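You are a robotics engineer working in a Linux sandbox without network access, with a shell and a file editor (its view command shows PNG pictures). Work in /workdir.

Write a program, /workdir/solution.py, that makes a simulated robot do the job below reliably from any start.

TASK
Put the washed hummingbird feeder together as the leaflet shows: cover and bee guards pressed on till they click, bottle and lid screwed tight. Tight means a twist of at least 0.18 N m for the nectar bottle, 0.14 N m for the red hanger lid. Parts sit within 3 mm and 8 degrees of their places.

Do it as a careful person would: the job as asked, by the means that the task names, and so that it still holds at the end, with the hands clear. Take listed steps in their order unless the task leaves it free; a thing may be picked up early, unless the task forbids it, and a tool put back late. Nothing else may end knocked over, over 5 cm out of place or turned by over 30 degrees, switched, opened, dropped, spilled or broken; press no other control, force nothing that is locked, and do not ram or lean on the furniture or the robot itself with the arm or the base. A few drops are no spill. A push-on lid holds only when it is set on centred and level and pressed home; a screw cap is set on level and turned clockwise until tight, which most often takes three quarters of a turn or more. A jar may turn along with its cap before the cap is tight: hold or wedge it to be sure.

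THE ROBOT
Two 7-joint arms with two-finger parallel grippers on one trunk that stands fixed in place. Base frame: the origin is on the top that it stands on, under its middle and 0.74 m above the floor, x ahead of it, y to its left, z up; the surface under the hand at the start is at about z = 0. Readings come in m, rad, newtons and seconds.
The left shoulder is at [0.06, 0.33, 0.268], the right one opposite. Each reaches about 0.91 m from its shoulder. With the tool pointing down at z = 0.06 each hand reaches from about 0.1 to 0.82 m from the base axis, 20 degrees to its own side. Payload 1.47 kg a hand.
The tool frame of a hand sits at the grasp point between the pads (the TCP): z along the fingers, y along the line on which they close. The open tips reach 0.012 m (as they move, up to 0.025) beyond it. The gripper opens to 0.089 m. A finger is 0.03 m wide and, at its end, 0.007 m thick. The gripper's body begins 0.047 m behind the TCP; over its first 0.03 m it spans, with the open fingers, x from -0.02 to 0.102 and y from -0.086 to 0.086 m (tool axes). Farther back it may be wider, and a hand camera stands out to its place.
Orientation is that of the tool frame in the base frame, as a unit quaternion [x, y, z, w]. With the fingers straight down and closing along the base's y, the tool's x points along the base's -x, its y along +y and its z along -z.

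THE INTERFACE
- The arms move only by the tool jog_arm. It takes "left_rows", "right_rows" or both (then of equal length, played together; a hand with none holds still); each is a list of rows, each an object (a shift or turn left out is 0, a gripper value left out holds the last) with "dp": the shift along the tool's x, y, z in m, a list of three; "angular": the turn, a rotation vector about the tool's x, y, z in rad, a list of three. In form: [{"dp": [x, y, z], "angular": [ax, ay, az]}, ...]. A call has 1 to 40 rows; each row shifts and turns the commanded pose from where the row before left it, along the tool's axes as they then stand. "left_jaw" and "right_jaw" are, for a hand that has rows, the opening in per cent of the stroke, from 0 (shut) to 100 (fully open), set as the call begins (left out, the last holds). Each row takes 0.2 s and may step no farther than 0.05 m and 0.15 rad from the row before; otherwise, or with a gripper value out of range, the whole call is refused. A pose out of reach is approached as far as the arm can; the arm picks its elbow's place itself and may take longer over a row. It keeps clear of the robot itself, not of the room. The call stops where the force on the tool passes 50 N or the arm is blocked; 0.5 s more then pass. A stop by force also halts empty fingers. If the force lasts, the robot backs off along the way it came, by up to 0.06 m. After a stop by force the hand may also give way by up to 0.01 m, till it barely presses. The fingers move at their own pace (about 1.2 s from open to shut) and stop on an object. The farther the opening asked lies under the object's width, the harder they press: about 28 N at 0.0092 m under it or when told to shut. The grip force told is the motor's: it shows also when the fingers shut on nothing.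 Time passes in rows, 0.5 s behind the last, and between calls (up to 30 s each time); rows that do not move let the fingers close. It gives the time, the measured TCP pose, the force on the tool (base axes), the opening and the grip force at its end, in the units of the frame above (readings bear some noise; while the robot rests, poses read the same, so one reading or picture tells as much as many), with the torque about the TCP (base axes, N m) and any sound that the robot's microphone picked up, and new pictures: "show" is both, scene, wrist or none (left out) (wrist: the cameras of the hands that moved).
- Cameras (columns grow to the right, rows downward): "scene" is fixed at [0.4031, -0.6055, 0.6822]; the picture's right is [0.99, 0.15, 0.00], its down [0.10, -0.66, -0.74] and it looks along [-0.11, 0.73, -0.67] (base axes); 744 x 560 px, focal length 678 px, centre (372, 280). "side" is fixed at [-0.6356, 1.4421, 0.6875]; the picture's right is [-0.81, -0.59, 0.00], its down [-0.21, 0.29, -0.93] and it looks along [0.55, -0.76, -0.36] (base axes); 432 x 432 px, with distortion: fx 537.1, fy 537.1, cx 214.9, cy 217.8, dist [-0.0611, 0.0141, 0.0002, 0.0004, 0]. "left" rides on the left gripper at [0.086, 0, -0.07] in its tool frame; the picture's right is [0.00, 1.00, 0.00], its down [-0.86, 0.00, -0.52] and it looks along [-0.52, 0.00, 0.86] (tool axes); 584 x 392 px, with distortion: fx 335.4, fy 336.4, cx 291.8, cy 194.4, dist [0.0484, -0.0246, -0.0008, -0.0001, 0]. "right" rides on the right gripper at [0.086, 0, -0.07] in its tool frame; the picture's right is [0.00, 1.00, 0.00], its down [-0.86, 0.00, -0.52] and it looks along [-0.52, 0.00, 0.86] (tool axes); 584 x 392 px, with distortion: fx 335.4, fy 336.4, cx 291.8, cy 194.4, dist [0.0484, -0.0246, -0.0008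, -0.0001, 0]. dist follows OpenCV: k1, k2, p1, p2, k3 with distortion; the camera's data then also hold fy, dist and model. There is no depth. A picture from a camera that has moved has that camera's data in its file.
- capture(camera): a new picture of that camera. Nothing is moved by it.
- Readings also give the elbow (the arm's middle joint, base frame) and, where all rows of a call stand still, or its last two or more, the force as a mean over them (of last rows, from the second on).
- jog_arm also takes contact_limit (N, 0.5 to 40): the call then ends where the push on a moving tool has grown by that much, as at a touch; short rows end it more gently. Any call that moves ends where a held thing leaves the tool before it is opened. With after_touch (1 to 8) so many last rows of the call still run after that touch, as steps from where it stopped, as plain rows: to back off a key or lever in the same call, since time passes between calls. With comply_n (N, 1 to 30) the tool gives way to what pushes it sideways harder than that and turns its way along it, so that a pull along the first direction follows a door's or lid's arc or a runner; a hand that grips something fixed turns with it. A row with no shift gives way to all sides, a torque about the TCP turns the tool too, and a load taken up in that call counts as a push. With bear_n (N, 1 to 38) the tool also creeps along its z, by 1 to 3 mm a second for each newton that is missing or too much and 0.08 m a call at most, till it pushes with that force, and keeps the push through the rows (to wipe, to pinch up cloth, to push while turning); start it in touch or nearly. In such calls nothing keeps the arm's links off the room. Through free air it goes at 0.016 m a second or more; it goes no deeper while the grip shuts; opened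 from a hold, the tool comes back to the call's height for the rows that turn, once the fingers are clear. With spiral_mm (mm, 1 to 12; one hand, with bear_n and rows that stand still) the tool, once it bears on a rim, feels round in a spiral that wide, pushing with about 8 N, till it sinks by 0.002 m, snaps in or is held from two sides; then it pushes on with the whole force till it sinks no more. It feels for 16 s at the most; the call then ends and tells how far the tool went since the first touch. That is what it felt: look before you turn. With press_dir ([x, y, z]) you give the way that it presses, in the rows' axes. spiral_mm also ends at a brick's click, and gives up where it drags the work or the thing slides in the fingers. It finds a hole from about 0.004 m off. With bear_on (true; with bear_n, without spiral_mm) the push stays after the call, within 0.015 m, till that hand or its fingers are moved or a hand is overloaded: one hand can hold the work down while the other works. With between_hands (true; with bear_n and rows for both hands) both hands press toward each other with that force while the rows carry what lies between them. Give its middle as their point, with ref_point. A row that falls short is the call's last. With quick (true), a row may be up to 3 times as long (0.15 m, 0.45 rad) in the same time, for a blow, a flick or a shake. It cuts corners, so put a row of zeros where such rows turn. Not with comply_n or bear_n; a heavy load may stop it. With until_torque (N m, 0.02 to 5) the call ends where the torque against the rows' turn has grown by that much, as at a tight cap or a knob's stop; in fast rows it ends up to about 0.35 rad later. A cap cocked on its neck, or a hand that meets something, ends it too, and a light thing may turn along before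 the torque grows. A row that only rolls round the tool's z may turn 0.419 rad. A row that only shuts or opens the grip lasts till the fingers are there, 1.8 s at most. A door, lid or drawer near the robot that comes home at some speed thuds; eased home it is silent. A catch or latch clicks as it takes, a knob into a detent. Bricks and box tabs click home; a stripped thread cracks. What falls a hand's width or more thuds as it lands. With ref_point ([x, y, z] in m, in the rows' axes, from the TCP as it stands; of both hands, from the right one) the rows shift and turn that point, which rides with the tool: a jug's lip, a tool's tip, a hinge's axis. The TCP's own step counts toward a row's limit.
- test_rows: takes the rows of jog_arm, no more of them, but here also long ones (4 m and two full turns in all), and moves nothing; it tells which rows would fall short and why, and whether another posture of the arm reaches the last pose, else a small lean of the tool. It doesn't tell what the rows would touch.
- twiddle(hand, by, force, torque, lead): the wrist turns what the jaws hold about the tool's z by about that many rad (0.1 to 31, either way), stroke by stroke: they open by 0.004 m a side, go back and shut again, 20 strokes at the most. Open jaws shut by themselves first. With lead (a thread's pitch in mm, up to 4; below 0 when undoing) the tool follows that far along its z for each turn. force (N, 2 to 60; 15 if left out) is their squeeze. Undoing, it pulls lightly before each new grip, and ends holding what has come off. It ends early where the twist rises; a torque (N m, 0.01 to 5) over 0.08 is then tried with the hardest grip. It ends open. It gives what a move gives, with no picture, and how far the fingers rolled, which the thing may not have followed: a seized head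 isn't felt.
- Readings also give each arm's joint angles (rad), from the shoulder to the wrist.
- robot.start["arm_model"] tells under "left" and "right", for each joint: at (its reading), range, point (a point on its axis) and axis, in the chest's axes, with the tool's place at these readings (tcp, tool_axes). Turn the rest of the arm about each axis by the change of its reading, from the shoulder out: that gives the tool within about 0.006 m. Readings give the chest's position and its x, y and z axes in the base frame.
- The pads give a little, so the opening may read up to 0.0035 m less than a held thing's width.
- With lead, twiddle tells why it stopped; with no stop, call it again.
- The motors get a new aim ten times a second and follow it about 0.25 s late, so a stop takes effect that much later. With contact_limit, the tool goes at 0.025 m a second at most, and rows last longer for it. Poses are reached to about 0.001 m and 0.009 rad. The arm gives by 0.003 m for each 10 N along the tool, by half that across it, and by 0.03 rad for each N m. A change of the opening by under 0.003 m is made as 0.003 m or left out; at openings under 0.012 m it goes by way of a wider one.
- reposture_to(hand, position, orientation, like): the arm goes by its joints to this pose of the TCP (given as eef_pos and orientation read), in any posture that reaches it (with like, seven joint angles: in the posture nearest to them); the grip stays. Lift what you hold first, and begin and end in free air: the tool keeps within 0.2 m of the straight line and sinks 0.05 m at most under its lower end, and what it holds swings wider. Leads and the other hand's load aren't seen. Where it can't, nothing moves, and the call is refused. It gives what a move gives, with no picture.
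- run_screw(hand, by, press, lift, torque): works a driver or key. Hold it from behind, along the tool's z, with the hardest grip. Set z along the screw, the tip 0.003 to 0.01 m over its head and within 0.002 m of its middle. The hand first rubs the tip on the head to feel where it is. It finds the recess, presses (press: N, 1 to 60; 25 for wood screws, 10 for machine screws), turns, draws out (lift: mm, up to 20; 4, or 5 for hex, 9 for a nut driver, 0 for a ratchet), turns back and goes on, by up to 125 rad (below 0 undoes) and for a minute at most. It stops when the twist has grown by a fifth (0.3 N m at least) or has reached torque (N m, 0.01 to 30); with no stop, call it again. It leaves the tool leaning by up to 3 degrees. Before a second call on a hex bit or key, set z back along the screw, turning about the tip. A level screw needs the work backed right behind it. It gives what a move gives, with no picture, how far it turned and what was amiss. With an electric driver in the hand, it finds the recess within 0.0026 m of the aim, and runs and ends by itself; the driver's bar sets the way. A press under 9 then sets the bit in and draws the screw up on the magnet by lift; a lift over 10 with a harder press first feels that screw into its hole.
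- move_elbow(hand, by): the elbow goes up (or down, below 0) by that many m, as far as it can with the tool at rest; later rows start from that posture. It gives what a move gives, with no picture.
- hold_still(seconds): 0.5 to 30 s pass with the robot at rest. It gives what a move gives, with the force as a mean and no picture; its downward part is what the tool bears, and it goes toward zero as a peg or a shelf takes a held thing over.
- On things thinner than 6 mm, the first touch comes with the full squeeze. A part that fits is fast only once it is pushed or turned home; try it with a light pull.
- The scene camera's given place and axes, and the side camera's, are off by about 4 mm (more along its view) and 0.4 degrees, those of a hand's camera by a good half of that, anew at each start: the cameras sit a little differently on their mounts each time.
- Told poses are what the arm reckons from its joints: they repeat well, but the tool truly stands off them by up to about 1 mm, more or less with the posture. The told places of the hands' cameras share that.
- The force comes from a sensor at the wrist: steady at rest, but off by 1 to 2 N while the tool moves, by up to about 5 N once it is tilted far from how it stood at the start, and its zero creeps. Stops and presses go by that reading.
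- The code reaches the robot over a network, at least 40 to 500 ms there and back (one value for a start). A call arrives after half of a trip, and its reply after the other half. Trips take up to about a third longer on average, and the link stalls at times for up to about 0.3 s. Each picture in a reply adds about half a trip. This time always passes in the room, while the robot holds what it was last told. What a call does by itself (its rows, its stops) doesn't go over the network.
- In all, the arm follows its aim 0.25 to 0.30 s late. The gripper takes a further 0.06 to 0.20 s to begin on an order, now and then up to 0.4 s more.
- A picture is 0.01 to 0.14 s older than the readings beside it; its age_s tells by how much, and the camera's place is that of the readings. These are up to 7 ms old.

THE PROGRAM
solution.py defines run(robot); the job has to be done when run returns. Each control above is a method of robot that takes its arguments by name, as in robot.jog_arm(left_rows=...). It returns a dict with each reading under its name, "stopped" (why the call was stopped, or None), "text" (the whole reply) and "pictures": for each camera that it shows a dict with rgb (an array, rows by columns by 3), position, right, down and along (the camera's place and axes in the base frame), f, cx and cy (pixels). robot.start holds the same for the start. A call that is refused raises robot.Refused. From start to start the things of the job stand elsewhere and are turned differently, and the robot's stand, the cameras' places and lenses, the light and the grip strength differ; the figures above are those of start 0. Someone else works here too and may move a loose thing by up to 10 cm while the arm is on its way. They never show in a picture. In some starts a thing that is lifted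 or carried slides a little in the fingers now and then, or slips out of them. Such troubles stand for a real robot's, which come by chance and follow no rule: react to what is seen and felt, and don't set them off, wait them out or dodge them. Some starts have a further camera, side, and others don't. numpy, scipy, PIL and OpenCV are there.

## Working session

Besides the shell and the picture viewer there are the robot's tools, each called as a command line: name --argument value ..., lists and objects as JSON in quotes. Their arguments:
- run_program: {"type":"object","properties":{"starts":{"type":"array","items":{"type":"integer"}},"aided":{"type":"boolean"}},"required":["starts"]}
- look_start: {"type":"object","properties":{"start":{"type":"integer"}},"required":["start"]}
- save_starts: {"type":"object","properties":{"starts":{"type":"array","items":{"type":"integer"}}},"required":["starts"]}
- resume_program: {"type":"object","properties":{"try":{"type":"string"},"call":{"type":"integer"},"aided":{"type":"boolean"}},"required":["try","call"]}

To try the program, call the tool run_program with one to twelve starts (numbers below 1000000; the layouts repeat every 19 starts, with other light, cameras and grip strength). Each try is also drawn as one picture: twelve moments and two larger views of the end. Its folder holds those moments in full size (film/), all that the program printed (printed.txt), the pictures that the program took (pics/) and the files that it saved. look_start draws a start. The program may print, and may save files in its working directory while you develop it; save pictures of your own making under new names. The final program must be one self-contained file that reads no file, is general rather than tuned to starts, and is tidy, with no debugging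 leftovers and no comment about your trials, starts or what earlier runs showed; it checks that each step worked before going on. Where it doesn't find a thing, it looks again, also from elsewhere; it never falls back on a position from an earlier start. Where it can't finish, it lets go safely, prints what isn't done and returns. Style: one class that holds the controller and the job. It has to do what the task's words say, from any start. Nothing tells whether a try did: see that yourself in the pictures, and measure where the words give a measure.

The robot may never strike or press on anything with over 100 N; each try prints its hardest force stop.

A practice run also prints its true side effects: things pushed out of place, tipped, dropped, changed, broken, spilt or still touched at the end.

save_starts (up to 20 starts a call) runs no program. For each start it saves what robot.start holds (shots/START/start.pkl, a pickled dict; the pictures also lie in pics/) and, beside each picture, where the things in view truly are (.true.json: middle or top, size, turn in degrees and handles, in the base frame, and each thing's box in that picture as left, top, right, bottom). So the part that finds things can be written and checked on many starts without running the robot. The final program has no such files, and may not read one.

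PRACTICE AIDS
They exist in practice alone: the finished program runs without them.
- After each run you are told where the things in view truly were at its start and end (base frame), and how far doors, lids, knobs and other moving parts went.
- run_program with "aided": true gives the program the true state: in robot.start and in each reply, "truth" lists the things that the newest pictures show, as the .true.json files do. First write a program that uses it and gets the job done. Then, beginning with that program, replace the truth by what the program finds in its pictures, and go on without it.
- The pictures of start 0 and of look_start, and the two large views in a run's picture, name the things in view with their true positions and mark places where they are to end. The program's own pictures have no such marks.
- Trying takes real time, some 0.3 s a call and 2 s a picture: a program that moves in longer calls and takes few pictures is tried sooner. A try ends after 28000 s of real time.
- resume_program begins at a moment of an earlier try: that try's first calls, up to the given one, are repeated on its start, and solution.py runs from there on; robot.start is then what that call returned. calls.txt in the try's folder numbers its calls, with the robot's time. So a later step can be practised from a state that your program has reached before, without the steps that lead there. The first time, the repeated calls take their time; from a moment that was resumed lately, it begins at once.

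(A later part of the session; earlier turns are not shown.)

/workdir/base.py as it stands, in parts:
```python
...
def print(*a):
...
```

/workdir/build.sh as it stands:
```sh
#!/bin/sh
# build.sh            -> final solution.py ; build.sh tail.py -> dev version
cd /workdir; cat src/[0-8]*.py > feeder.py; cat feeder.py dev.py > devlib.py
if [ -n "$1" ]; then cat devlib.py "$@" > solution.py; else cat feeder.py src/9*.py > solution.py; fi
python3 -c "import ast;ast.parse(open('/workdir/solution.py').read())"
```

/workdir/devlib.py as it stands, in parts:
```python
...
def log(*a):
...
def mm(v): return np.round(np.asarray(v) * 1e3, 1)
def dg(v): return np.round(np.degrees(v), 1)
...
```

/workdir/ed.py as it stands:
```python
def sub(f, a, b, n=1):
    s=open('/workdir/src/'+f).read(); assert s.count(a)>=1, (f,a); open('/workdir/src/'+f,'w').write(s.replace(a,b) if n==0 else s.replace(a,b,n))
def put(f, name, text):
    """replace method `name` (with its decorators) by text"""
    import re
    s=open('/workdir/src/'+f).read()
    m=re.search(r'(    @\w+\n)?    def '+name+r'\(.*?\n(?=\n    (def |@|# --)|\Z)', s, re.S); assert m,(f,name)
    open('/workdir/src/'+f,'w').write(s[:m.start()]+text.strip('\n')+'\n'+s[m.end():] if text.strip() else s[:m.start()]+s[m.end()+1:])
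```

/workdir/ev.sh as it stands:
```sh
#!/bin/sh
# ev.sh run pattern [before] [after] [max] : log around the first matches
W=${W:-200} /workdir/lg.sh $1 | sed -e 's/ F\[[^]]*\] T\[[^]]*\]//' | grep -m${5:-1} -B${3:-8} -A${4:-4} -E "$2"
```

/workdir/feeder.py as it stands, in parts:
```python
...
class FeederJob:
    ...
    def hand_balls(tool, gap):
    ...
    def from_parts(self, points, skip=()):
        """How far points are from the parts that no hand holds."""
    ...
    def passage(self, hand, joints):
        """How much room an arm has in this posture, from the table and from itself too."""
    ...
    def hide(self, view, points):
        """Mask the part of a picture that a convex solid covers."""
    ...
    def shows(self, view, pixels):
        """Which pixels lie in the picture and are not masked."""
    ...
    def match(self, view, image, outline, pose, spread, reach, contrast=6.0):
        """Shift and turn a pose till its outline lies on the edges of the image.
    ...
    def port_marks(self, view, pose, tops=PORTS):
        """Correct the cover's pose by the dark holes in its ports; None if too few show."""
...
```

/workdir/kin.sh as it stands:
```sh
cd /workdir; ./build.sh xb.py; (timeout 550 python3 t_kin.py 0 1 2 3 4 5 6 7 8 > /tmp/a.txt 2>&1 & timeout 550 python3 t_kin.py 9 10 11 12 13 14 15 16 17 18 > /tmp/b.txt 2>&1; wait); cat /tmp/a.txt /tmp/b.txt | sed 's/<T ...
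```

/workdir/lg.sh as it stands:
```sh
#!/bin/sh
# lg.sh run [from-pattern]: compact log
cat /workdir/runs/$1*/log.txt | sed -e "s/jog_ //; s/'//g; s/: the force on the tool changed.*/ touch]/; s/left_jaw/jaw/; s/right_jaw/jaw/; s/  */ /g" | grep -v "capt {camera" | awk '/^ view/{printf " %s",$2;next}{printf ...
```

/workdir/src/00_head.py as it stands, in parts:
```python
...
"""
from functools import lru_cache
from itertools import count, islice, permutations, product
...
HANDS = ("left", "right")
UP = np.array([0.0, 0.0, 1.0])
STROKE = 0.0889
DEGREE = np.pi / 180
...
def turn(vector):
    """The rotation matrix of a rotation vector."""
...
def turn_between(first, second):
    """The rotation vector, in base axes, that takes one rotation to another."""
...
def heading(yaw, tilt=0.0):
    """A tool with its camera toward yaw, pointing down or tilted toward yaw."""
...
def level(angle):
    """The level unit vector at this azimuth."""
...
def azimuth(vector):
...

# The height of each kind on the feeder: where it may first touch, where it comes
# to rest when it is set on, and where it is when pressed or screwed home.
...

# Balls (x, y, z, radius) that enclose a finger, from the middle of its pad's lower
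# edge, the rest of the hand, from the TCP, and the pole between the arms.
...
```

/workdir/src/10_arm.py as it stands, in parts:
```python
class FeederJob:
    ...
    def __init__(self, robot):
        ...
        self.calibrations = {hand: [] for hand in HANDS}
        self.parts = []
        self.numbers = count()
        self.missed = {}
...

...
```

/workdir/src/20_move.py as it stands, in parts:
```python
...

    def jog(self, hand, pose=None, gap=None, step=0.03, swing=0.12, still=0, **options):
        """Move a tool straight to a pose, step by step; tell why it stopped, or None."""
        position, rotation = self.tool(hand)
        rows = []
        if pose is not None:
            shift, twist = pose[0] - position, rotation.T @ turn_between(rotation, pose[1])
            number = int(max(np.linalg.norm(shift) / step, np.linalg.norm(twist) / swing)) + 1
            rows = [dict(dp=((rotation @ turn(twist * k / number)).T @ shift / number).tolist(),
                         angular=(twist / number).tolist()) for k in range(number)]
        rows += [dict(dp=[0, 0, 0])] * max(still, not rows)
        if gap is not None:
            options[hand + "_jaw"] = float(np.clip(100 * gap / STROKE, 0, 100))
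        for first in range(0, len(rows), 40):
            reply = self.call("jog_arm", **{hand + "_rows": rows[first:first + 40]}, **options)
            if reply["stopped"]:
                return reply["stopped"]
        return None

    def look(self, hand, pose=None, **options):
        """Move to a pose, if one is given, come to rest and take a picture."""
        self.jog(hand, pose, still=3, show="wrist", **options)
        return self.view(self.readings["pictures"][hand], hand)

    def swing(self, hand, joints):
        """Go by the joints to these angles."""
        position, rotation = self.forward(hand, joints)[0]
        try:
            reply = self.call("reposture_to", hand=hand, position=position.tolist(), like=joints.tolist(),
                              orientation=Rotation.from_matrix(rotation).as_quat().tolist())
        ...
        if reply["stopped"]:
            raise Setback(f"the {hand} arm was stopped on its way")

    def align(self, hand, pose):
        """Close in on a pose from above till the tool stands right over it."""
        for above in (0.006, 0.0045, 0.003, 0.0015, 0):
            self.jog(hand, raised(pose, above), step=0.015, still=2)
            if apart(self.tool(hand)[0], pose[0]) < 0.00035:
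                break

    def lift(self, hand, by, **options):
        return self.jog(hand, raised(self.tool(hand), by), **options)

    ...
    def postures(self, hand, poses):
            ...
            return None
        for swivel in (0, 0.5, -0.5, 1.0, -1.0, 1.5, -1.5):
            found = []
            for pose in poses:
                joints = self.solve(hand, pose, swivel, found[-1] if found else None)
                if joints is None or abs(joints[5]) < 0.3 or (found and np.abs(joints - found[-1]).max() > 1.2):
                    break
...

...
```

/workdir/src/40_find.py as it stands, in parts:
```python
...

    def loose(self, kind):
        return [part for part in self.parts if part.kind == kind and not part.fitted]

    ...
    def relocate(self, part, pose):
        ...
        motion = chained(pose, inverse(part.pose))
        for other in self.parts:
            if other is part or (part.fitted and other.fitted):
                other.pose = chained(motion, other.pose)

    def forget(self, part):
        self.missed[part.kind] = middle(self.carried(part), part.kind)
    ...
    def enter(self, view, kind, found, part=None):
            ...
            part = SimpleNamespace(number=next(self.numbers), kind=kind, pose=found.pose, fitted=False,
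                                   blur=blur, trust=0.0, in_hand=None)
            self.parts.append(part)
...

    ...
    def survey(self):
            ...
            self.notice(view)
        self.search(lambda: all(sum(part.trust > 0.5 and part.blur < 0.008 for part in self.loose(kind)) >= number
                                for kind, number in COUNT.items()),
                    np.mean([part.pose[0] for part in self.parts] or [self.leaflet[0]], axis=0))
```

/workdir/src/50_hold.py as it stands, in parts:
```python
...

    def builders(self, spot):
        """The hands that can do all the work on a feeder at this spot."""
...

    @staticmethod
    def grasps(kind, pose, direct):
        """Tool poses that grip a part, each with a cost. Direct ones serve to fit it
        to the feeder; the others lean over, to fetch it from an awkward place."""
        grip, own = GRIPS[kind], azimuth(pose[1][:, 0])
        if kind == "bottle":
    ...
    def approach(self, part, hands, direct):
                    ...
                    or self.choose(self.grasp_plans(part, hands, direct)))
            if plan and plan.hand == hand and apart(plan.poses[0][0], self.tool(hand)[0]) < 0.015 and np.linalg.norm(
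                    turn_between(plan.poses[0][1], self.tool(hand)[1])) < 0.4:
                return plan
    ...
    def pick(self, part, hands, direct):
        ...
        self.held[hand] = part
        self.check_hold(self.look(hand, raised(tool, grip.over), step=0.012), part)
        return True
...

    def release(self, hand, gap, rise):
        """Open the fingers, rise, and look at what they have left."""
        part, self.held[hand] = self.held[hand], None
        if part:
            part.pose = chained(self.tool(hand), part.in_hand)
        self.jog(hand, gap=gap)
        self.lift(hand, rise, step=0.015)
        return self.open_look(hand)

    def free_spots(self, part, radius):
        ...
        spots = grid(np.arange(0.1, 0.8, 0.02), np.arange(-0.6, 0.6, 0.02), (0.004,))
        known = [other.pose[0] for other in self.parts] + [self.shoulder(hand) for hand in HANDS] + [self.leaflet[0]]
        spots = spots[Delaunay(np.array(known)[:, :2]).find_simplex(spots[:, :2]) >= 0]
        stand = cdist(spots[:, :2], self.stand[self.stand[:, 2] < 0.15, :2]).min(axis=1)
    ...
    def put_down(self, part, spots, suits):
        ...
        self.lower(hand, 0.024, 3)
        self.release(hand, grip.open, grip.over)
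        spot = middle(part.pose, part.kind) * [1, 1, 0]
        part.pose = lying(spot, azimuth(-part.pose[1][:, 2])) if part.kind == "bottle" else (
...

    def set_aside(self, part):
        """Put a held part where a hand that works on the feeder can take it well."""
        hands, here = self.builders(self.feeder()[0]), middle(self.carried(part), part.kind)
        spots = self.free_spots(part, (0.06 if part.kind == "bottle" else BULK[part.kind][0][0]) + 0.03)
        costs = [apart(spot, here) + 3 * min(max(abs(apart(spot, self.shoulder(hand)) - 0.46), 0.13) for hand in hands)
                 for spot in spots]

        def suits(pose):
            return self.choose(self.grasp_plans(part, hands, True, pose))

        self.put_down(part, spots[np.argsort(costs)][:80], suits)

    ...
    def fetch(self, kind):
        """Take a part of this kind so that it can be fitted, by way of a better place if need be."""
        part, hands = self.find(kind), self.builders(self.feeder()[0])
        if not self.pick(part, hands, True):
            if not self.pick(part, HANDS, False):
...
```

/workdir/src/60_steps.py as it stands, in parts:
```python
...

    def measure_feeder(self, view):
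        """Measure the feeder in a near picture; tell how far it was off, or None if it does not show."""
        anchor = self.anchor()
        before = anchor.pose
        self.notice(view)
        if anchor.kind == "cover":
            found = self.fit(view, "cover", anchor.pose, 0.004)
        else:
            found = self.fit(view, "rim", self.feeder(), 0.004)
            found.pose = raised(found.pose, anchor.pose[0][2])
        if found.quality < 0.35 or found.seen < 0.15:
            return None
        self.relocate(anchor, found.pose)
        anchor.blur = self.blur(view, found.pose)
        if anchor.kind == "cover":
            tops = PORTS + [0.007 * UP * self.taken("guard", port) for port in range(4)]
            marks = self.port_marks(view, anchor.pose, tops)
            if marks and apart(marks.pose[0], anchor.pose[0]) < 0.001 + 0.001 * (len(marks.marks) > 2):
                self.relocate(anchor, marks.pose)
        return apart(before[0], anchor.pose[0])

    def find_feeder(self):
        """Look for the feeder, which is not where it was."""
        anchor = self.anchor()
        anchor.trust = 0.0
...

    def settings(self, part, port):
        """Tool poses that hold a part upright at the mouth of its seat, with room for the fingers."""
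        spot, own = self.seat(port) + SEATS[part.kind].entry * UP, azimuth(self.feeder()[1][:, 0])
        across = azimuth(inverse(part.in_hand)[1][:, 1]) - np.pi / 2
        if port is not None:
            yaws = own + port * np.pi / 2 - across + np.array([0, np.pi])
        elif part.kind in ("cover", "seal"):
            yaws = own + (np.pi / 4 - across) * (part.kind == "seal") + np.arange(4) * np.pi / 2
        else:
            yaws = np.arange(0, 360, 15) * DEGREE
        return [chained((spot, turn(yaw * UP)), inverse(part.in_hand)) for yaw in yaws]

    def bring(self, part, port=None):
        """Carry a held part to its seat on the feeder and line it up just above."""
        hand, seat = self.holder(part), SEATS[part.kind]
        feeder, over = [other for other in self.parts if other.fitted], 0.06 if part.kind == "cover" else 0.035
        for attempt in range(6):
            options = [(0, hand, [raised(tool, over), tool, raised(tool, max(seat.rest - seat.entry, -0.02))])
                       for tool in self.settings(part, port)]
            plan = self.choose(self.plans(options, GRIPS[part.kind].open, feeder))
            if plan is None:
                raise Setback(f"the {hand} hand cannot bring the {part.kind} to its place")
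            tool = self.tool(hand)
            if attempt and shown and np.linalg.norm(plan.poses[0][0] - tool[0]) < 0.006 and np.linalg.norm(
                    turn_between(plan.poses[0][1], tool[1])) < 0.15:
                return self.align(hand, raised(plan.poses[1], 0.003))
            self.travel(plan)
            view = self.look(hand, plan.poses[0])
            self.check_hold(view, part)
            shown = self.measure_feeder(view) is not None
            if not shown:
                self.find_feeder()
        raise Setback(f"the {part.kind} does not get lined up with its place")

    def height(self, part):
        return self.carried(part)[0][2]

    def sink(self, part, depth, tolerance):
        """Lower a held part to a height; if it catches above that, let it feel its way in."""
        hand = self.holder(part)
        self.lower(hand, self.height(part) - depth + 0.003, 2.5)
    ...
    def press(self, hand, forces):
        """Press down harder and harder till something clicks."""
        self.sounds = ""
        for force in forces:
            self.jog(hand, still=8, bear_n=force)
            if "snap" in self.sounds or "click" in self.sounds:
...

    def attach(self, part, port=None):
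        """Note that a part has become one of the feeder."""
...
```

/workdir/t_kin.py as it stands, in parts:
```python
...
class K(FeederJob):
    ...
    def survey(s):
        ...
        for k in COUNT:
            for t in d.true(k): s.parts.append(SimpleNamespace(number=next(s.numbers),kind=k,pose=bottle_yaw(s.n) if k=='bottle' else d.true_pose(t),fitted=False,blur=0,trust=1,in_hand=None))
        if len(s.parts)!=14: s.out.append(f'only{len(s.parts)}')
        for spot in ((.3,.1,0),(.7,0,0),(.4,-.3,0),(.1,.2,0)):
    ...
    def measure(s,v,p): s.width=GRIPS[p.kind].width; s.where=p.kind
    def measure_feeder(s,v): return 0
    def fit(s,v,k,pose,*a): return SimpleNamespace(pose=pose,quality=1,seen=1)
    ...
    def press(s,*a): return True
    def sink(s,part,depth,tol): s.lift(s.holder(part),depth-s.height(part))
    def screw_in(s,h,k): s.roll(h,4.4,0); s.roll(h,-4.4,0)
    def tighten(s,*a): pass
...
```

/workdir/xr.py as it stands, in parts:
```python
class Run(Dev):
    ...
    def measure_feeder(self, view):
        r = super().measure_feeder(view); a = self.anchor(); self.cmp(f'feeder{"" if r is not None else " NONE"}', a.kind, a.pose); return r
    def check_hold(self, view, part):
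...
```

View /workdir/pics/a.png

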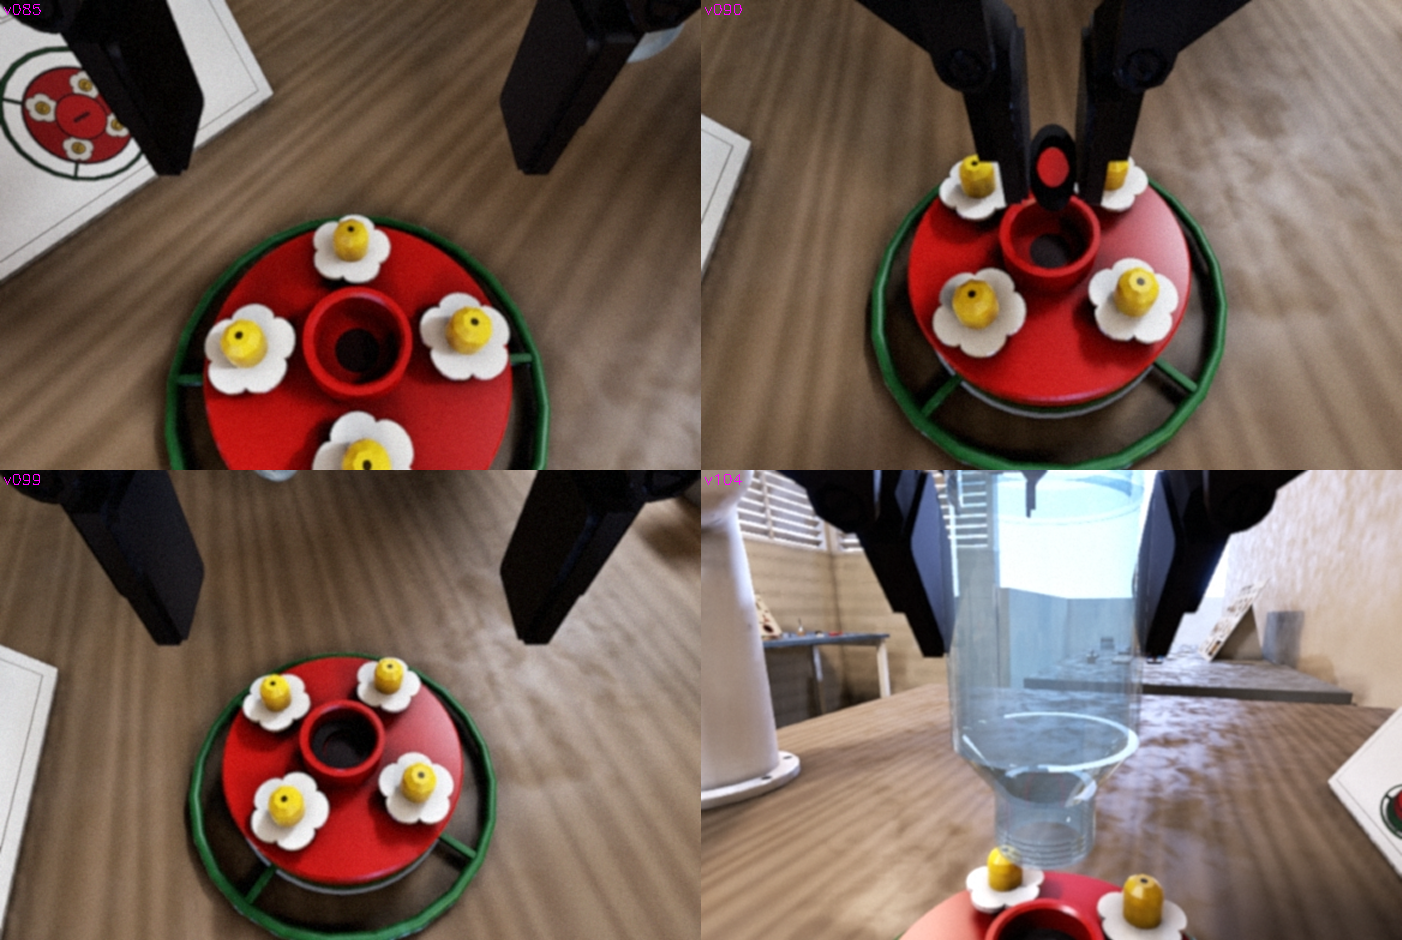

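```bash
cd /workdir; cat > holds.py <<'EOF'
import sys,re,glob,numpy as np
for d in sorted(glob.glob(f'/workdir/runs/{sys.argv[1]}*')):
    out=[]
    for l in open(d+'/log.txt'):
        m=re.match(r'\s+hold (\w+) .*true-own \[(.*?)\] yaw (\S+) tilt (\S+)',l)
        if m:
            e=np.array(m[2].split(),float); 
            if np.abs(e[:2]).max()>1.6 or abs(e[2])>(4 if m[1]=='perch' else 1.6) or (3<float(m[4])<85): out.append(f'{m[1]}{e}t{m[4]}')
        if l.startswith('##') and 'slip' in l: out.append(l.strip())
    print(d[14:],out)
EOF
python3 holds.py 020; python3 - <<'EOF'
import numpy as np
from scipy.spatial.transform import Rotation as R
A=R.from_rotvec([0,0,.6]).as_matrix()
for i in range(36):
    P=R.from_rotvec([0,0,.01]).as_matrix()@A; A=(P@A.T)@A
    if i%7==0: print(i,np.abs(A@A.T-np.eye(3)).max())
EOF
./ev.sh 020_start8 'no free spot' 3 0; ./ev.sh 020_start3 'FORGET perch' 8 10
```

```text
020_start1 ['bottle[ 1.6 -2.6  1.9]t1', 'bottle[ 0.1 -1.7  0.7]t3', 'bottle[ 0.3 -0.5  0.2]t84', 'bottle[ 0.1 -1.  -0.7]t84']
020_start14 []
020_start3 []
020_start4 []
020_start7 []
020_start8 ['perch[ -0.2   0.5 -16.1]t6']
0 6.661338147750939e-16
7 1.5416556919944924e-12
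14 3.3762471707277086e-09
21 7.381148021012862e-06
28 0.015980586488822168
35 0.9999999999999925
33 t80 l [269.6 416.1 34.8] yaw-255 z[-3.1 11.7] gap4.0/25.9  v015
34 t84 l [269.7 416.2 133.7] yaw-255 z[-3.1 11.5] gap3.6/25.0  v016
 hold perch [214.2 401.5 96.1] r[-2.9 -5. 0.3] true-own [ -0.2 0.5 -16.1] yaw -104.0 tilt 6
## perch ring: there is no free spot for the perch
 hold perch [433.1 286.1 64.3] r[-0.2 -0. -0.2] true-own [ 0.9 -0.1 -2.3] yaw 38.0 tilt 1
 feeder basin [431.3 287.8 0. ] r[0. 0. 0.] true-own [-0.3 -0.8 0. ] yaw 86.0 tilt 0
23 t52 l [482.4 260.8 72.6] yaw62 z[0.6 0.4] gap5.3/26.4 
24 t55 {contact_limit: 2.5} l [482.8 260.9 55.3] yaw62 z[0.6 0.4] gap5.3/26.5 ["stopped in row 11 (left hand) touch]
25 t56 {jaw: 15.75} l [483. 260.7 55.6] yaw62 z[0.6 0.4] gap13.6/0.2 
26 t58 l [482.1 260.5 155.2] yaw62 z[0.6 0.4] gap14.0/0.0 
27 t60 {jaw: 100.0} l [482.2 260.5 155.1] yaw62 z[0.6 0.4] gap88.9/0.1 
28 t62 l [482.2 260.5 155.1] yaw62 z[0.6 0.4] gap88.9/0.1  v015
 FORGET perch [431.3 287.8 22.3] r[0.1 0.1 0.3]
 feeder basin [429.4 289.1 0. ] r[0. 0. 0.] true-own [-0.4 -0.1 0. ] yaw 86.0 tilt 0
 attach perch [429.4 289.1 3.5] r[0. 0. 0.] true-own [-0.4 -0.1 -0.5] yaw 38.0 tilt 0
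29 t66 repo r [ 487.2 -401.1 305.8] yaw-266 z[-0.6 -1.5] gap88.9/0.2 q[-0.23 -0.15 0.07 1.98 -0.02 1.32 -1.8 ] 
30 t68 repo r [ 226.4 -616.1 299.8] yaw9 z[0. 0.] gap88.9/0.1 q[-1.04 -0.51 0. 2.31 0. 1.34 -1.2 ] 
31 t70 repo l [341.2 58.7 108.9] yaw45 z[-0. 0.1] gap88.9/0.0 q[ 0.75 -0.07 0.02 2.5 0. 0.72 1.55] 
32 t72 l [338.7 58.3 109.8] yaw45 z[-0. 0.1] gap88.9/0.0  v016
 measure cover [340.3 58.6 -0. ] r[ 0. 0. -34.] true-own [-0.3 -0.6 0. ] yaw -169.0 tilt 0
33 t75 repo l [339.7 58.6 109.5] yaw11 z[-0. 0.1] gap88.9/0.1 q[ 0.76 -0.07 0. 2.5 0. 0.72 0.96] 
34 t76 l [341. 58.3 109.5] yaw11 z[-0. 0.1] gap88.9/0.0  v017
 measure cover [340.5 58.2 0. ] r[ 0. 0. -33.8] true-own [-0.5 -0.2 -0. ] yaw -169.0 tilt 0
```

```bash
cd /workdir
python3 - <<'EOF'
from ed import *
sub('40_find.py','''        for other in self.parts:
            if other is part or (part.fitted and other.fitted):
                other.pose = chained(motion, other.pose)
''','''        for other in self.parts:
            if part.fitted and other.fitted:
                other.pose = chained(motion, other.pose)
        part.pose = pose
''')
sub('40_find.py','blur=blur, trust=0.0, in_hand=None)','blur=blur, trust=0.0, in_hand=None, tight=False)')
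sub('10_arm.py','''        self.parts = []
''','''        self.aims = {}
        self.parts = []
        self.tabletop = [pose[0] for hand in HANDS for pose in (self.tool(hand), [self.shoulder(hand)])]
''')
put('20_move.py','jog','''
    def jog(self, hand, pose=None, gap=None, step=0.03, swing=0.12, still=0, **options):
        """Move a tool straight to a pose, step by step; tell why it stopped, or None."""
        position, rotation = start = self.aim(hand)
        rows = []
        if pose is not None:
            shift, twist = pose[0] - position, rotation.T @ turn_between(rotation, pose[1])
            number = int(max(np.linalg.norm(shift) / step, np.linalg.norm(twist) / swing)) + 1
            rows = [dict(dp=((rotation @ turn(twist * k / number)).T @ shift / number).tolist(),
                         angular=(twist / number).tolist()) for k in range(number)]
        rows += [dict(dp=[0, 0, 0])] * max(still, not rows)
        if gap is not None:
            options[hand + "_jaw"] = float(np.clip(100 * gap / STROKE, 0, 100))
        known = self.aims.pop(hand, None)
        for first in range(0, len(rows), 40):
            reply = self.call("jog_arm", **{hand + "_rows": rows[first:first + 40]}, **options)
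            if reply["stopped"]:
                return reply["stopped"]
        if known and "bear_n" not in options and np.linalg.norm((pose or start)[0] - self.tool(hand)[0]) < 0.005:
            self.aims[hand] = pose or start
        return None
''')
sub('20_move.py','''    def jog(self''','''    def aim(self, hand):
        """The pose from which a tool's next rows count: the one last asked for, while that is known."""
        return self.aims.get(hand) or self.tool(hand)

    def jog(self''')
sub('20_move.py','''        position, rotation = self.forward(hand, joints)[0]
        try:''','''        position, rotation = self.forward(hand, joints)[0]
        self.aims.pop(hand, None)
        try:''')
sub('20_move.py','''was stopped on its way")
''','''was stopped on its way")
        self.aims[hand] = position, rotation
''')
put('20_move.py','align','''
    def align(self, hand, pose):
        """Close in on a pose from above till the tool stands right over it."""
        for above in (0.004, 0.002, 0):
            self.jog(hand, raised(pose, above), step=0.015, still=2)
            if apart(self.tool(hand)[0], pose[0]) < 0.0007:
                break
            self.aims.pop(hand, None)
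''')
sub('20_move.py','return self.jog(hand, raised(self.tool(hand), by), **options)','return self.jog(hand, raised(self.aim(hand), by), **options)')
sub('20_move.py','''        for swivel in (0, 0.5, -0.5, 1.0, -1.0, 1.5, -1.5):
            found = []
            for pose in poses:
                joints = self.solve(hand, pose, swivel, found[-1] if found else None)
''','''        now = self.joints(hand)
        stay = [(0, now)] * bool(np.linalg.norm(poses[0][0] - self.tool(hand)[0]) < 0.12 and abs(now[2]) < 1.6)
        for swivel, near in stay + [(swivel, None) for swivel in (0, 0.5, -0.5, 1.0, -1.0, 1.5, -1.5)]:
            found = []
            for pose in poses:
                joints = self.solve(hand, pose, swivel, found[-1] if found else near)
''')
# ---- head tables
s=open('src/00_head.py').read(); i=s.index('# The height of each kind on the feeder'); k=s.index('# Balls (x, y, z, radius)')
s=s[:i]+'''# How each kind is fitted. Its heights on the feeder: from where the feeder is looked
# at, where it may first touch, where the hand stops with it (give or take the play),
# and where it is when home. Then the opening that lets it go.
SEATS = {kind: SimpleNamespace(over=over, entry=entry, stop=stop, play=play, home=home, open=wide)
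         for kind, (over, entry, stop, play, home, wide) in dict(
             perch=(0.065, 0.03, 0.0205, 0.0045, 0.0035, 0.014), cover=(0.09, 0.03, 0.023, 0.003, 0.022, 0.052),
             flower=(0.088, 0.053, 0.034, 0.003, 0.034, 0.039), guard=(0.088, 0.053, 0.0466, 0.002, 0.0454, 0.024),
             seal=(0.086, 0.0505, 0.048, 0.003, 0.035, 0.036), bottle=(0.072, 0.0505, 0.0464, 0.002, 0.04, 0.08),
             lid=(0.187, 0.152, 0.1474, 0.002, 0.141, 0.08)).items()}

# The pushes, in rising order, under which a part is to click home.
PRESSES = dict(cover=(30, 38), guard=(18, 24, 30))

# How a part is screwed: the TCP's height as it is gripped, the push that holds the
# feeder to the table at the end, and the twists that are then reached.
SCREWS = dict(bottle=SimpleNamespace(height=0.14, push=30, twists=(0.3, 0.35)),
              lid=SimpleNamespace(height=0.1708, push=16, twists=(0.2, 0.26)))

'''+s[k:]
open('src/00_head.py','w').write(s)
# ---- hold
put('50_hold.py','builders','''
    def builders(self, spot, spare=0.0):
        """The hands that can do all the work on a feeder at this spot, or that much off it."""
        def able(hand):
            out = azimuth(spot - self.shoulder(hand))
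            return 0.26 + spare < apart(spot, self.shoulder(hand)) < 0.65 - spare and all(
                self.postures(hand, [(spot + aside * level(out) + height * UP, heading(out))])
                for aside, height in ((-0.041 - spare, 0.06), (0.041 + spare, 0.13), (spare, 0.24)))

        return [hand for hand in HANDS if able(hand)]
''')
sub('50_hold.py','''        known = [other.pose[0] for other in self.parts] + [self.shoulder(hand) for hand in HANDS] + [self.leaflet[0]]
        spots = spots[Delaunay(np.array(known)[:, :2])''','''        spots = spots[Delaunay(np.array(self.tabletop)[:, :2])''')
put('50_hold.py','set_aside','''
    def set_aside(self, part):
        """Put a held part where a hand that works on the feeder can take it well."""
        def cost(spot):
            return apart(spot, here) + 3 * min(max(abs(apart(spot, self.shoulder(hand)) - 0.46), 0.13) for hand in hands)

        hands, here = self.builders(self.feeder()[0]) or HANDS, middle(self.carried(part), part.kind)
        radius = 0.06 if part.kind == "bottle" else BULK[part.kind][0][0]
        spots = [spot for margin in (0.03, 0.012) for spot in sorted(self.free_spots(part, radius + margin), key=cost)[:40]]
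        self.put_down(part, spots, lambda pose: self.choose(self.grasp_plans(part, hands, True, pose)))
''')
sub('50_hold.py','''        part, hands = self.find(kind), self.builders(self.feeder()[0])
''','''        part, hands = self.find(kind), self.builders(self.feeder()[0]) or HANDS
''')
sub('50_hold.py','''        self.release(hand, grip.open, grip.over)
        spot =''','''        self.release(hand, grip.open, grip.over)
        spot =''')
put('50_hold.py','release','''
    def release(self, hand, gap, rise):
        """Open the fingers and rise."""
        part, self.held[hand] = self.held[hand], None
        if part:
            part.pose = chained(self.tool(hand), part.in_hand)
        self.jog(hand, gap=gap)
        self.lift(hand, rise, step=0.015)
''')
put('50_hold.py','check_hold','''
    def sighted_hold(self, view, part):
        """How a held part sits in the fingers, as a picture shows it."""
        free = part.kind in ("perch", "basin", "bottle")
        found = self.fit(view, part.kind, chained(view.tool, part.in_hand), 0.004,
                         [0.003] * 3 + [0.05] * 3 if free else [0.01, 0.01, 0, 0, 0, 0.2 * (part.kind == "flower")])
        found.pose = chained(inverse(view.tool), found.pose)
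        return found

    def check_hold(self, view, part):
        """See how a part now sits in the fingers."""
        found = self.sighted_hold(view, part)
        if part.kind in ("perch", "basin") and found.quality > 0.45:
            part.in_hand = found.pose
''')
sub('40_find.py','''        self.search(lambda: all(sum(part.trust > 0.5 and part.blur < 0.008 for part in self.loose(kind)) >= number
                                for kind, number in COUNT.items()),
                    np.mean([part.pose[0] for part in self.parts] or [self.leaflet[0]], axis=0))
''','''        if self.search(lambda: all(sum(map(self.sure, self.loose(kind))) >= COUNT[kind] for kind in COUNT),
                       np.mean([part.pose[0] for part in self.parts] or [self.leaflet[0]], axis=0)):
            self.parts = list(filter(self.sure, self.parts))
        self.tabletop += [part.pose[0] for part in filter(self.sure, self.parts)]
        self.tabletop += list(placed(self.leaflet, grid((-1, 1), (0,), (0,)) * LEAFLET))
''')
sub('40_find.py','''    def loose(self, kind):''','''    @staticmethod
    def sure(part):
        return part.trust > 0.5 and part.blur < 0.008

    def loose(self, kind):''')
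# ---- steps
s=open('src/60_steps.py').read(); i=s.index('    def settings(')
open('src/60_steps.py','w').write(s[:i]+'''    def settings(self, part, port):
        """Tool poses that hold a part upright over its seat, on the table's level, with room for the fingers."""
        own = azimuth(self.feeder()[1][:, 0])
        across = azimuth(inverse(part.in_hand)[1][:, 1]) - np.pi / 2
        if port is not None:
            yaws = own + port * np.pi / 2 - across + np.array([0, np.pi])
        elif part.kind in ("cover", "seal"):
            yaws = own + (np.pi / 4 - across) * (part.kind == "seal") + np.arange(4) * np.pi / 2
        else:
            yaws = np.arange(0, 360, 15) * DEGREE
        return [chained((self.seat(port), turn(yaw * UP)), inverse(part.in_hand)) for yaw in yaws]

    def bring(self, part, port):
        """Carry a held part to its seat on the feeder and line it up just above."""
        hand, seat, shown = self.holder(part), SEATS[part.kind], False
        feeder = [other for other in self.parts if other.fitted]
        for _ in range(6):
            options = [(0, hand, [raised(tool, height) for height in (seat.over, seat.entry, seat.stop)])
                       for tool in self.settings(part, port)]
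            plan = self.choose(self.plans(options, seat.open, feeder))
            if plan is None:
                raise Setback(f"the {hand} hand cannot bring the {part.kind} to its place")
            if shown and self.is_near(hand, plan.poses[0], 0.008, 0.15):
                return self.align(hand, raised(plan.poses[1], 0.004))
            self.travel(plan)
            view = self.look(hand, plan.poses[0])
            self.check_hold(view, part)
            shown = self.measure_feeder(view)
            if not shown:
                self.find_feeder()
        raise Setback(f"the {part.kind} does not get lined up with its place")

    def height(self, part):
        return self.carried(part)[0][2]

    def sink(self, part):
        """Lower a held part into its seat; if it catches above that, let it feel its way in."""
        hand, seat = self.holder(part), SEATS[part.kind]
        for feeling in (None, None, dict(bear_n=5), dict(bear_n=8, spiral_mm=3)):
            if feeling:
                self.jog(hand, still=8, press_dir=(-UP @ self.tool(hand)[1]).tolist(), **feeling)
            if self.height(part) > seat.stop + seat.play:
                touched = self.lower(hand, self.height(part) - seat.stop + 0.003, 2.5)
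            if self.height(part) <= seat.stop + seat.play:
                return touched
        raise Setback(f"the {part.kind} does not go into its place")

    def press(self, part):
        """Press a part down, harder and harder and then with a new grip, till it clicks."""
        hand, grip = self.holder(part), GRIPS[part.kind]
        height = self.tool(hand)[0][2]
        for _ in range(2):
            for force in PRESSES[part.kind]:
                self.jog(hand, still=8, bear_n=force)
                if "snap" in self.sounds or "click" in self.sounds:
                    return
            self.jog(hand, gap=SEATS[part.kind].open)
            self.lift(hand, height - self.tool(hand)[0][2], still=2)
            self.jog(hand, gap=grip.shut)
        self.doubts.append(f"a {part.kind} was pressed on, but no click was heard")

    def attach(self, part, port):
        """Note that a part has become one of the feeder."""
        pose = self.feeder()[1] if part.kind != "cover" else turn(azimuth(part.pose[1][:, 0]) * UP)
        part.pose, part.fitted = (self.seat(port) + SEATS[part.kind].home * UP, pose), True

    def site_basin(self):
        """See that the basin stands where the feeder can be built, and move it if not."""
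        def cost(spot):
            return (apart(spot, basin.pose[0]) - 10 * min(self.from_parts(spot[None])[0], 0.115)
                    + sum(max(abs(apart(spot, self.shoulder(hand)) - 0.47), 0.12) for hand in HANDS))

        basin = self.find("basin")
        if self.from_parts(basin.pose[0][None], [basin])[0] < 0.096 or not self.builders(basin.pose[0], 0.03):
            if not self.pick(basin, HANDS, True) and not self.pick(basin, HANDS, False):
                raise Setback("the basin is out of reach")
            spots = sorted(self.free_spots(basin, 0.095), key=cost)
            self.put_down(basin, (spot for spot in spots if self.builders(spot, 0.04)), lambda pose: True)
        basin.fitted = True

    def is_seated(self, view, part):
        """Whether a picture shows a part in its place on the feeder."""
        if part.kind == "perch":
            found = self.fit(view, "perch", part.pose, 0.005, [0.005] * 3 + [0.1, 0.1, 0])
            return found.quality > 0.4 and found.pose[1][2, 2] > np.cos(4 * DEGREE)
        return True

    def fit_part(self, kind):
        """Fetch a part, set it in its place, and press it home if it is one that clicks."""
        part = self.fetch(kind)
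        hand = self.holder(part)
        port = next(port for port in range(4) if not self.taken(kind, port)) if COUNT[kind] == 4 else None
        self.bring(part, port)
        self.sounds = ""
        self.sink(part)
        if kind in PRESSES:
            self.press(part)
        elif kind in SCREWS:
            self.lower(hand, 0.003, 5)
        self.release(hand, SEATS[kind].open, 0.09 if kind == "perch" else 0.07)
        self.attach(part, port)
        view = self.open_look(hand)
        self.measure_feeder(view)
        if not self.is_seated(view, part):
            part.fitted = False
            self.forget(part)
            raise Setback(f"the {kind} does not sit in its place")
        if kind == "perch":
            self.relocate(part, self.spokes(view, part.pose))

    def over_feeder(self, heights):
        """A plan that brings an open hand upright over the feeder's middle, turned back as far as it can screw."""
        spot, feeder = self.seat(), [part for part in self.parts if part.fitted]
        options = []
        for hand in HANDS:
            yaws = azimuth(spot - self.shoulder(hand)) + np.arange(2.2, -2.3, -0.2)
            room = min(self.room(self.hand_balls((spot + heights[-1] * UP, heading(yaw)), 0.08), feeder) for yaw in yaws)
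            if room > 0.01:
                options.append((apart(self.tool(hand)[0], spot), hand,
                                [(spot + height * UP, heading(yaws[0])) for height in heights]))
        plan = self.choose(self.plans(options, 0.08, feeder))
        if plan is None:
            raise Setback("no hand has room to turn over the feeder")
        return plan

    def roll(self, hand, angle, step, **options):
        """Turn a tool about its own axis, clockwise as it looks; tell why it stopped, or None."""
        number = int(abs(angle) / step) + 1
        self.aims.pop(hand, None)
        return self.call("jog_arm", **{hand + "_rows": [dict(angular=[0, 0, angle / number])] * number}, **options)["stopped"]

    def turn_back(self, hand, angle):
        """Open the fingers and turn them back round what they held."""
        position = self.tool(hand)[0]
        self.jog(hand, gap=0.075)
        self.roll(hand, -angle, 0.4)
        self.jog(hand, (position, heading(azimuth(self.tool(hand)[1][:, 0]))), still=1)

    def take_hold(self, hand, part):
        self.jog(hand, gap=0)
        if abs(self.gap(hand) - GRIPS[part.kind].width) > 0.004:
            part.fitted = False
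            self.forget(part)
            raise Setback(f"the {part.kind} is not in its place")

    def screw_in(self, hand, part):
        """Turn a part, stroke by stroke, till it meets its seat; tell how far the last stroke went."""
        start = self.tool(hand)[0][2]
        for _ in range(8):
            self.take_hold(hand, part)
            before = self.joints(hand)[6]
            stopped = self.roll(hand, 4.4, 0.148, bear_n=8, until_torque=0.07)
            stroke = abs(self.joints(hand)[6] - before)
            if stopped and start - self.tool(hand)[0][2] > 0.004:
                return stroke
            self.turn_back(hand, stroke)
        raise Setback(f"the {part.kind} does not screw in")

    def screw(self, part):
        """Screw a part in, then tighten it while pressing the feeder to the table so that that stays."""
        screw = SCREWS[part.kind]
        plan = self.over_feeder((0.23, screw.height, 0.105) if part.kind == "bottle" else (0.24, screw.height))
        hand = plan.hand
        self.travel(plan)
        if not self.measure_feeder(self.open_look(hand, plan.poses[0])):
            self.find_feeder()
            raise Setback("the feeder was not where it had been")
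        self.align(hand, (self.seat() + (screw.height + 0.035) * UP, plan.poses[0][1]))
        self.lower(hand, self.tool(hand)[0][2] - screw.height, 5)
        self.turn_back(hand, max(self.screw_in(hand, part) - 2, 0))
        if part.kind == "bottle":
            self.lower(hand, self.tool(hand)[0][2] - 0.1, 3)
        self.take_hold(hand, part)
        for twist in screw.twists:
            self.jog(hand, still=8, bear_n=screw.push, bear_on=True)
            stopped = self.roll(hand, 0.5, 0.02, bear_n=screw.push, until_torque=twist)
            self.jog(hand, still=5)
        self.release(hand, 0.08, 0.24 - self.tool(hand)[0][2])
        self.measure_feeder(self.open_look(hand))
        part.tight = True

    # ------------------------------------------------------------------ the job

    def recover(self):
        """After a setback: rise clear of the work, and put down what a hand still holds."""
        for hand in HANDS:
            part = self.held[hand]
            if not part and self.gap(hand) < 0.07:
                self.jog(hand, gap=self.gap(hand) + 0.012)
            if self.passage(hand, self.joints(hand)) < 0.03:
                self.lift(hand, 0.06, step=0.015)
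            if part:
                self.set_aside(part)

    def steps_left(self):
        """The steps that are still to do, in the leaflet's order, as (name, action)."""
        steps = [("finding the parts", self.survey)] if self.leaflet is None else []
        for kind, number in COUNT.items():
            fitted = self.fitted(kind)
            action = self.site_basin if kind == "basin" else partial(self.fit_part, kind)
            steps += [(f"placing {kind} {index + 1} of {number}", action) for index in range(len(fitted), number)]
            if kind in SCREWS and not any(part.tight for part in fitted):
                steps.append((f"screwing the {kind} tight", partial(self.screw, *fitted)))
        return steps

    def run(self):
        setbacks, troubled = Counter(), False
        while (steps := self.steps_left()) and setbacks[steps[0][0]] < 5:
            name, action = steps[0]
            try:
                if troubled:
                    self.recover()
                action()
                troubled = False
            except (Setback, self.robot.Refused) as trouble:
                self.report(f"Setback in {name}: {trouble}")
                setbacks[name] += 1
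                troubled = True
        for doubt in self.doubts:
            self.report(f"Not sure: {doubt}")
        self.report("Not done: " + ", ".join(name for name, _ in steps) if steps else "The feeder is put together.")

    def report(self, text):
        print(text)
''')
put('60_steps.py','measure_feeder','''
    def measure_feeder(self, view):
        """Measure the feeder in a near picture; tell whether it shows."""
        anchor = self.anchor()
        self.notice(view)
        if anchor.kind == "cover":
            bare = SimpleNamespace(**{**vars(view), "hidden": view.hidden.copy()})
            for part in self.fitted("flower") + self.fitted("guard") + self.fitted("lid"):
                self.hide(bare, placed(part.pose, bulk_points(part.kind)))
            found = self.fit(bare, "cover", anchor.pose, 0.005)
        else:
            found = self.fit(view, "rim", self.feeder(), 0.005)
            found.pose = raised(found.pose, anchor.pose[0][2])
        if found.quality < 0.35 or found.seen < 0.12:
            return False
        self.relocate(anchor, found.pose)
        anchor.blur = self.blur(view, found.pose)
        if anchor.kind == "cover":
            tops = PORTS + [0.007 * UP * self.taken("guard", port) for port in range(4)]
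            marks = self.port_marks(view, anchor.pose, tops)
            if marks and apart(marks.pose[0], anchor.pose[0]) < 0.001 + 0.001 * (len(marks.marks) > 2):
                self.relocate(anchor, marks.pose)
        return True
''')
sub('20_move.py','''    def jog(self''','''    def is_near(self, hand, pose, distance, angle):
        position, rotation = self.tool(hand)
        return np.linalg.norm(pose[0] - position) < distance and np.linalg.norm(turn_between(pose[1], rotation)) < angle

    def jog(self''')
sub('50_hold.py','''apart(plan.poses[0][0], self.tool(hand)[0]) < 0.015 and np.linalg.norm(
                    turn_between(plan.poses[0][1], self.tool(hand)[1])) < 0.4:''','self.is_near(hand, plan.poses[0], 0.018, 0.4):')
sub('00_head.py','from functools import lru_cache','from collections import Counter\nfrom functools import lru_cache, partial')
sub('10_arm.py','''        self.sounds = ""
''','''        self.sounds = ""
        self.doubts = []
''')
sub('60_steps.py','''            if self.height(part) > seat.stop + seat.play:
                touched = self.lower(''','''            if self.height(part) > seat.stop + seat.play:
                self.lower(''')
sub('60_steps.py','                return touched\n','                return\n')
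s=open('t_kin.py').read()
s=s.replace("def measure_feeder(s,v): return 0","def measure_feeder(s,v): return True\n    def take_hold(s,*a): pass")
s=s.replace("def sink(s,part,depth,tol): s.lift(s.holder(part),depth-s.height(part))","def sink(s,part): s.lift(s.holder(part),SEATS[part.kind].stop-s.height(part))")
s=s.replace("s.roll(h,4.4,0); s.roll(h,-4.4,0)","s.roll(h,4.4,0); return 4.4").replace("in_hand=None))","in_hand=None,tight=False))")
s=s.replace("        if len(s.parts)!=14","        s.tabletop+=[p.pose[0] for p in s.parts]+list(placed(s.leaflet, grid((-1, 1), (0,), (0,)) * LEAFLET))\n        if len(s.parts)!=14")
open('t_kin.py','w').write(s)
s=open('xr.py').read()
s=s.replace('"" if r is not None else','"" if r else')
s=s.replace('''    def attach(''','''    def sighted_hold(self, view, part):
        f = super().sighted_hold(view, part); log('   inhand', part.kind, 'd', mm(f.pose[0] - part.in_hand[0]), dg(turn_between(part.in_hand[1], f.pose[1])), f'q{f.quality:.2f} seen{f.seen:.2f}')
        if _LOG is not sys.stdout: pickle.dump((part.kind, part.in_hand), open(view.name + '.hold', 'wb'))
        return f
    def attach(''')
open('xr.py','w').write(s)
EOF
sh kin.sh
```

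```text
0 5s hops55 (0.005, 'other', 'guard') peL coL flL flL flL flL guL guR guR guR seR boR liR OK
1 6s hops60 (0.02, 'leaf', 'flower') baL (->[0.4  0.18] d0.03) peL coR flL flL flL flL guL guL guL guL seL boR liL OK
2 8s hops63 (0.029, 'other', 'lid') peL coL flL flL flL flL guL guL guL guR[stage t0] (->[0.32 0.12] d0.11) guL seL boR[stage t0] (->[ 0.3 -0.1] d0.03) boL liL OK
3 4s hops55 (0.024, 'leaf', 'guard') peL coL flL flL flL flL guL guL guL guL seL boL liL OK
4 9s hops76 (0.019, 'leaf', 'guard') baR (->[ 0.58 -0.02] d0.02) peL coR[stage t33] (->[ 0.64 -0.22] d0.21) coR flR flL flL flL guL[stage t12] (->[0.62 0.14] d0.13) guL guL guL guL seL boR liL[stage t33] (->[0.62 0.14] d0.25) liL OK
5 7s hops56 (0.014, 'leaf', 'flower') peL coL flL flL flR flL guL guL guL guL seL boL[stage t0] (->[ 0.26 -0.16] d0.19) boL liL OK
6 8s hops64 (0.018, 'leaf', 'flower') peL coL flL flL flL flR guL guL guL[stage t12] (->[0.6 0.1] d0.15) guL guL[stage t45] (->[0.6 0.1] d0.28) guL seR[stage t22] (->[ 0.62 -0.16] d0.20) seR boR[stage t0] (->[ 0.68 -0.12] d0.06) boR liR OK
7 5s hops59 (0.013, 'leaf', 'guard') peR coR flL flL flL flL guL guL guR guR seR boR liR OK
8 6s hops60 (0.007, 'other', 'flower') peL coL flR[stage t0] (->[0.3 0.1] d0.19) flL flL flL flL guL guL guL guL seL boR[stage t0] (->[ 0.35 -0.12] d0.05) boL liL OK
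9 8s hops69 (0.013, 'leaf', 'guard') peL coR flR flR flR flR guL guR guL guL[stage t22] (->[0.62 0.14] d0.21) guL seR boR[stage t0] (->[ 0.64 -0.27] d0.03) boR liL OK
10 6s hops65 (0.035, 'leaf', 'flower') baL (->[ 0.28 -0.02] d0.29) peL coR flR flL flL flL guL guL guL guL seL boR liR OK
11 9s hops75 (0.014, 'leaf', 'guard') peL[stage t0] (->[0.32 0.36] d0.05) peR coR flR flL[stage t0] (->[0.38 0.16] d0.17) flR flL[stage t0] (->[0.38 0.16] d0.23) flR flL[stage t0] (->[0.38 0.16] d0.29) flR guR guR guR guR seR boR liR OK
12 8s hops74 (0.008, 'stand', 'seal') baL (->[0.4  0.36] d0.04) peL coL flL flL flL flL guL guL guR[stage t0] (->[0.34 0.16] d0.16) guL guL seL[stage t45] (->[ 0.12 -0.16] d0.12) seL boL[stage t0] (->[ 0.48 -0.1 ] d0.05) boL liL OK
13 9s hops70 (-0.003, 'other', 'flower') peL coL flL flR flR flR guR guL guL[stage t33] (->[0.6 0.1] d0.25) guL guL[stage t33] (->[0.6  0.12] d0.23) guL seL[stage t22] (->[ 0.6 -0.1] d0.18) seL boR liR OK
14 24s hops61 (0.004, 'other', 'flower') peL coL flL flL flL flR[stage t55] (->[0.12 0.16] d0.07) flR guR guR guL guL seR[stage t12] (->[ 0.64 -0.2 ] d0.13) seR boL liL OK
15 7s hops69 (0.0, 'leaf', '') peL[stage t22] (->[ 0.3  -0.08] d0.54) peL coL flL flL flL flR[stage t22] (->[ 0.62 -0.16] d0.20) flR guR guR guL guL seL boR liR OK
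16 4s hops55 (0.012, 'stand', 'seal') baL (->[0.38 0.34] d0.09) peL coR[stage t0] (->[0.3  0.14] d0.11) coL flL flL flL flL guL guL guL guL seL boL liL OK
17 4s hops52 (0.01, 'leaf', 'flower') peL coL flL flL flL flL guL guL guL guR seR boR liL OK
18 106s hops62 (0.003, 'stand', 'guard') baL (->[0.32 0.2 ] d0.09) peL coL flL flL flL flL guL guL guL[stage t45] (->[ 0.16 -0.12] d0.15) guL guR seR boR liR OK
```

```bash
cd /workdir; ./build.sh xr.py
```

```text
(no output)
```

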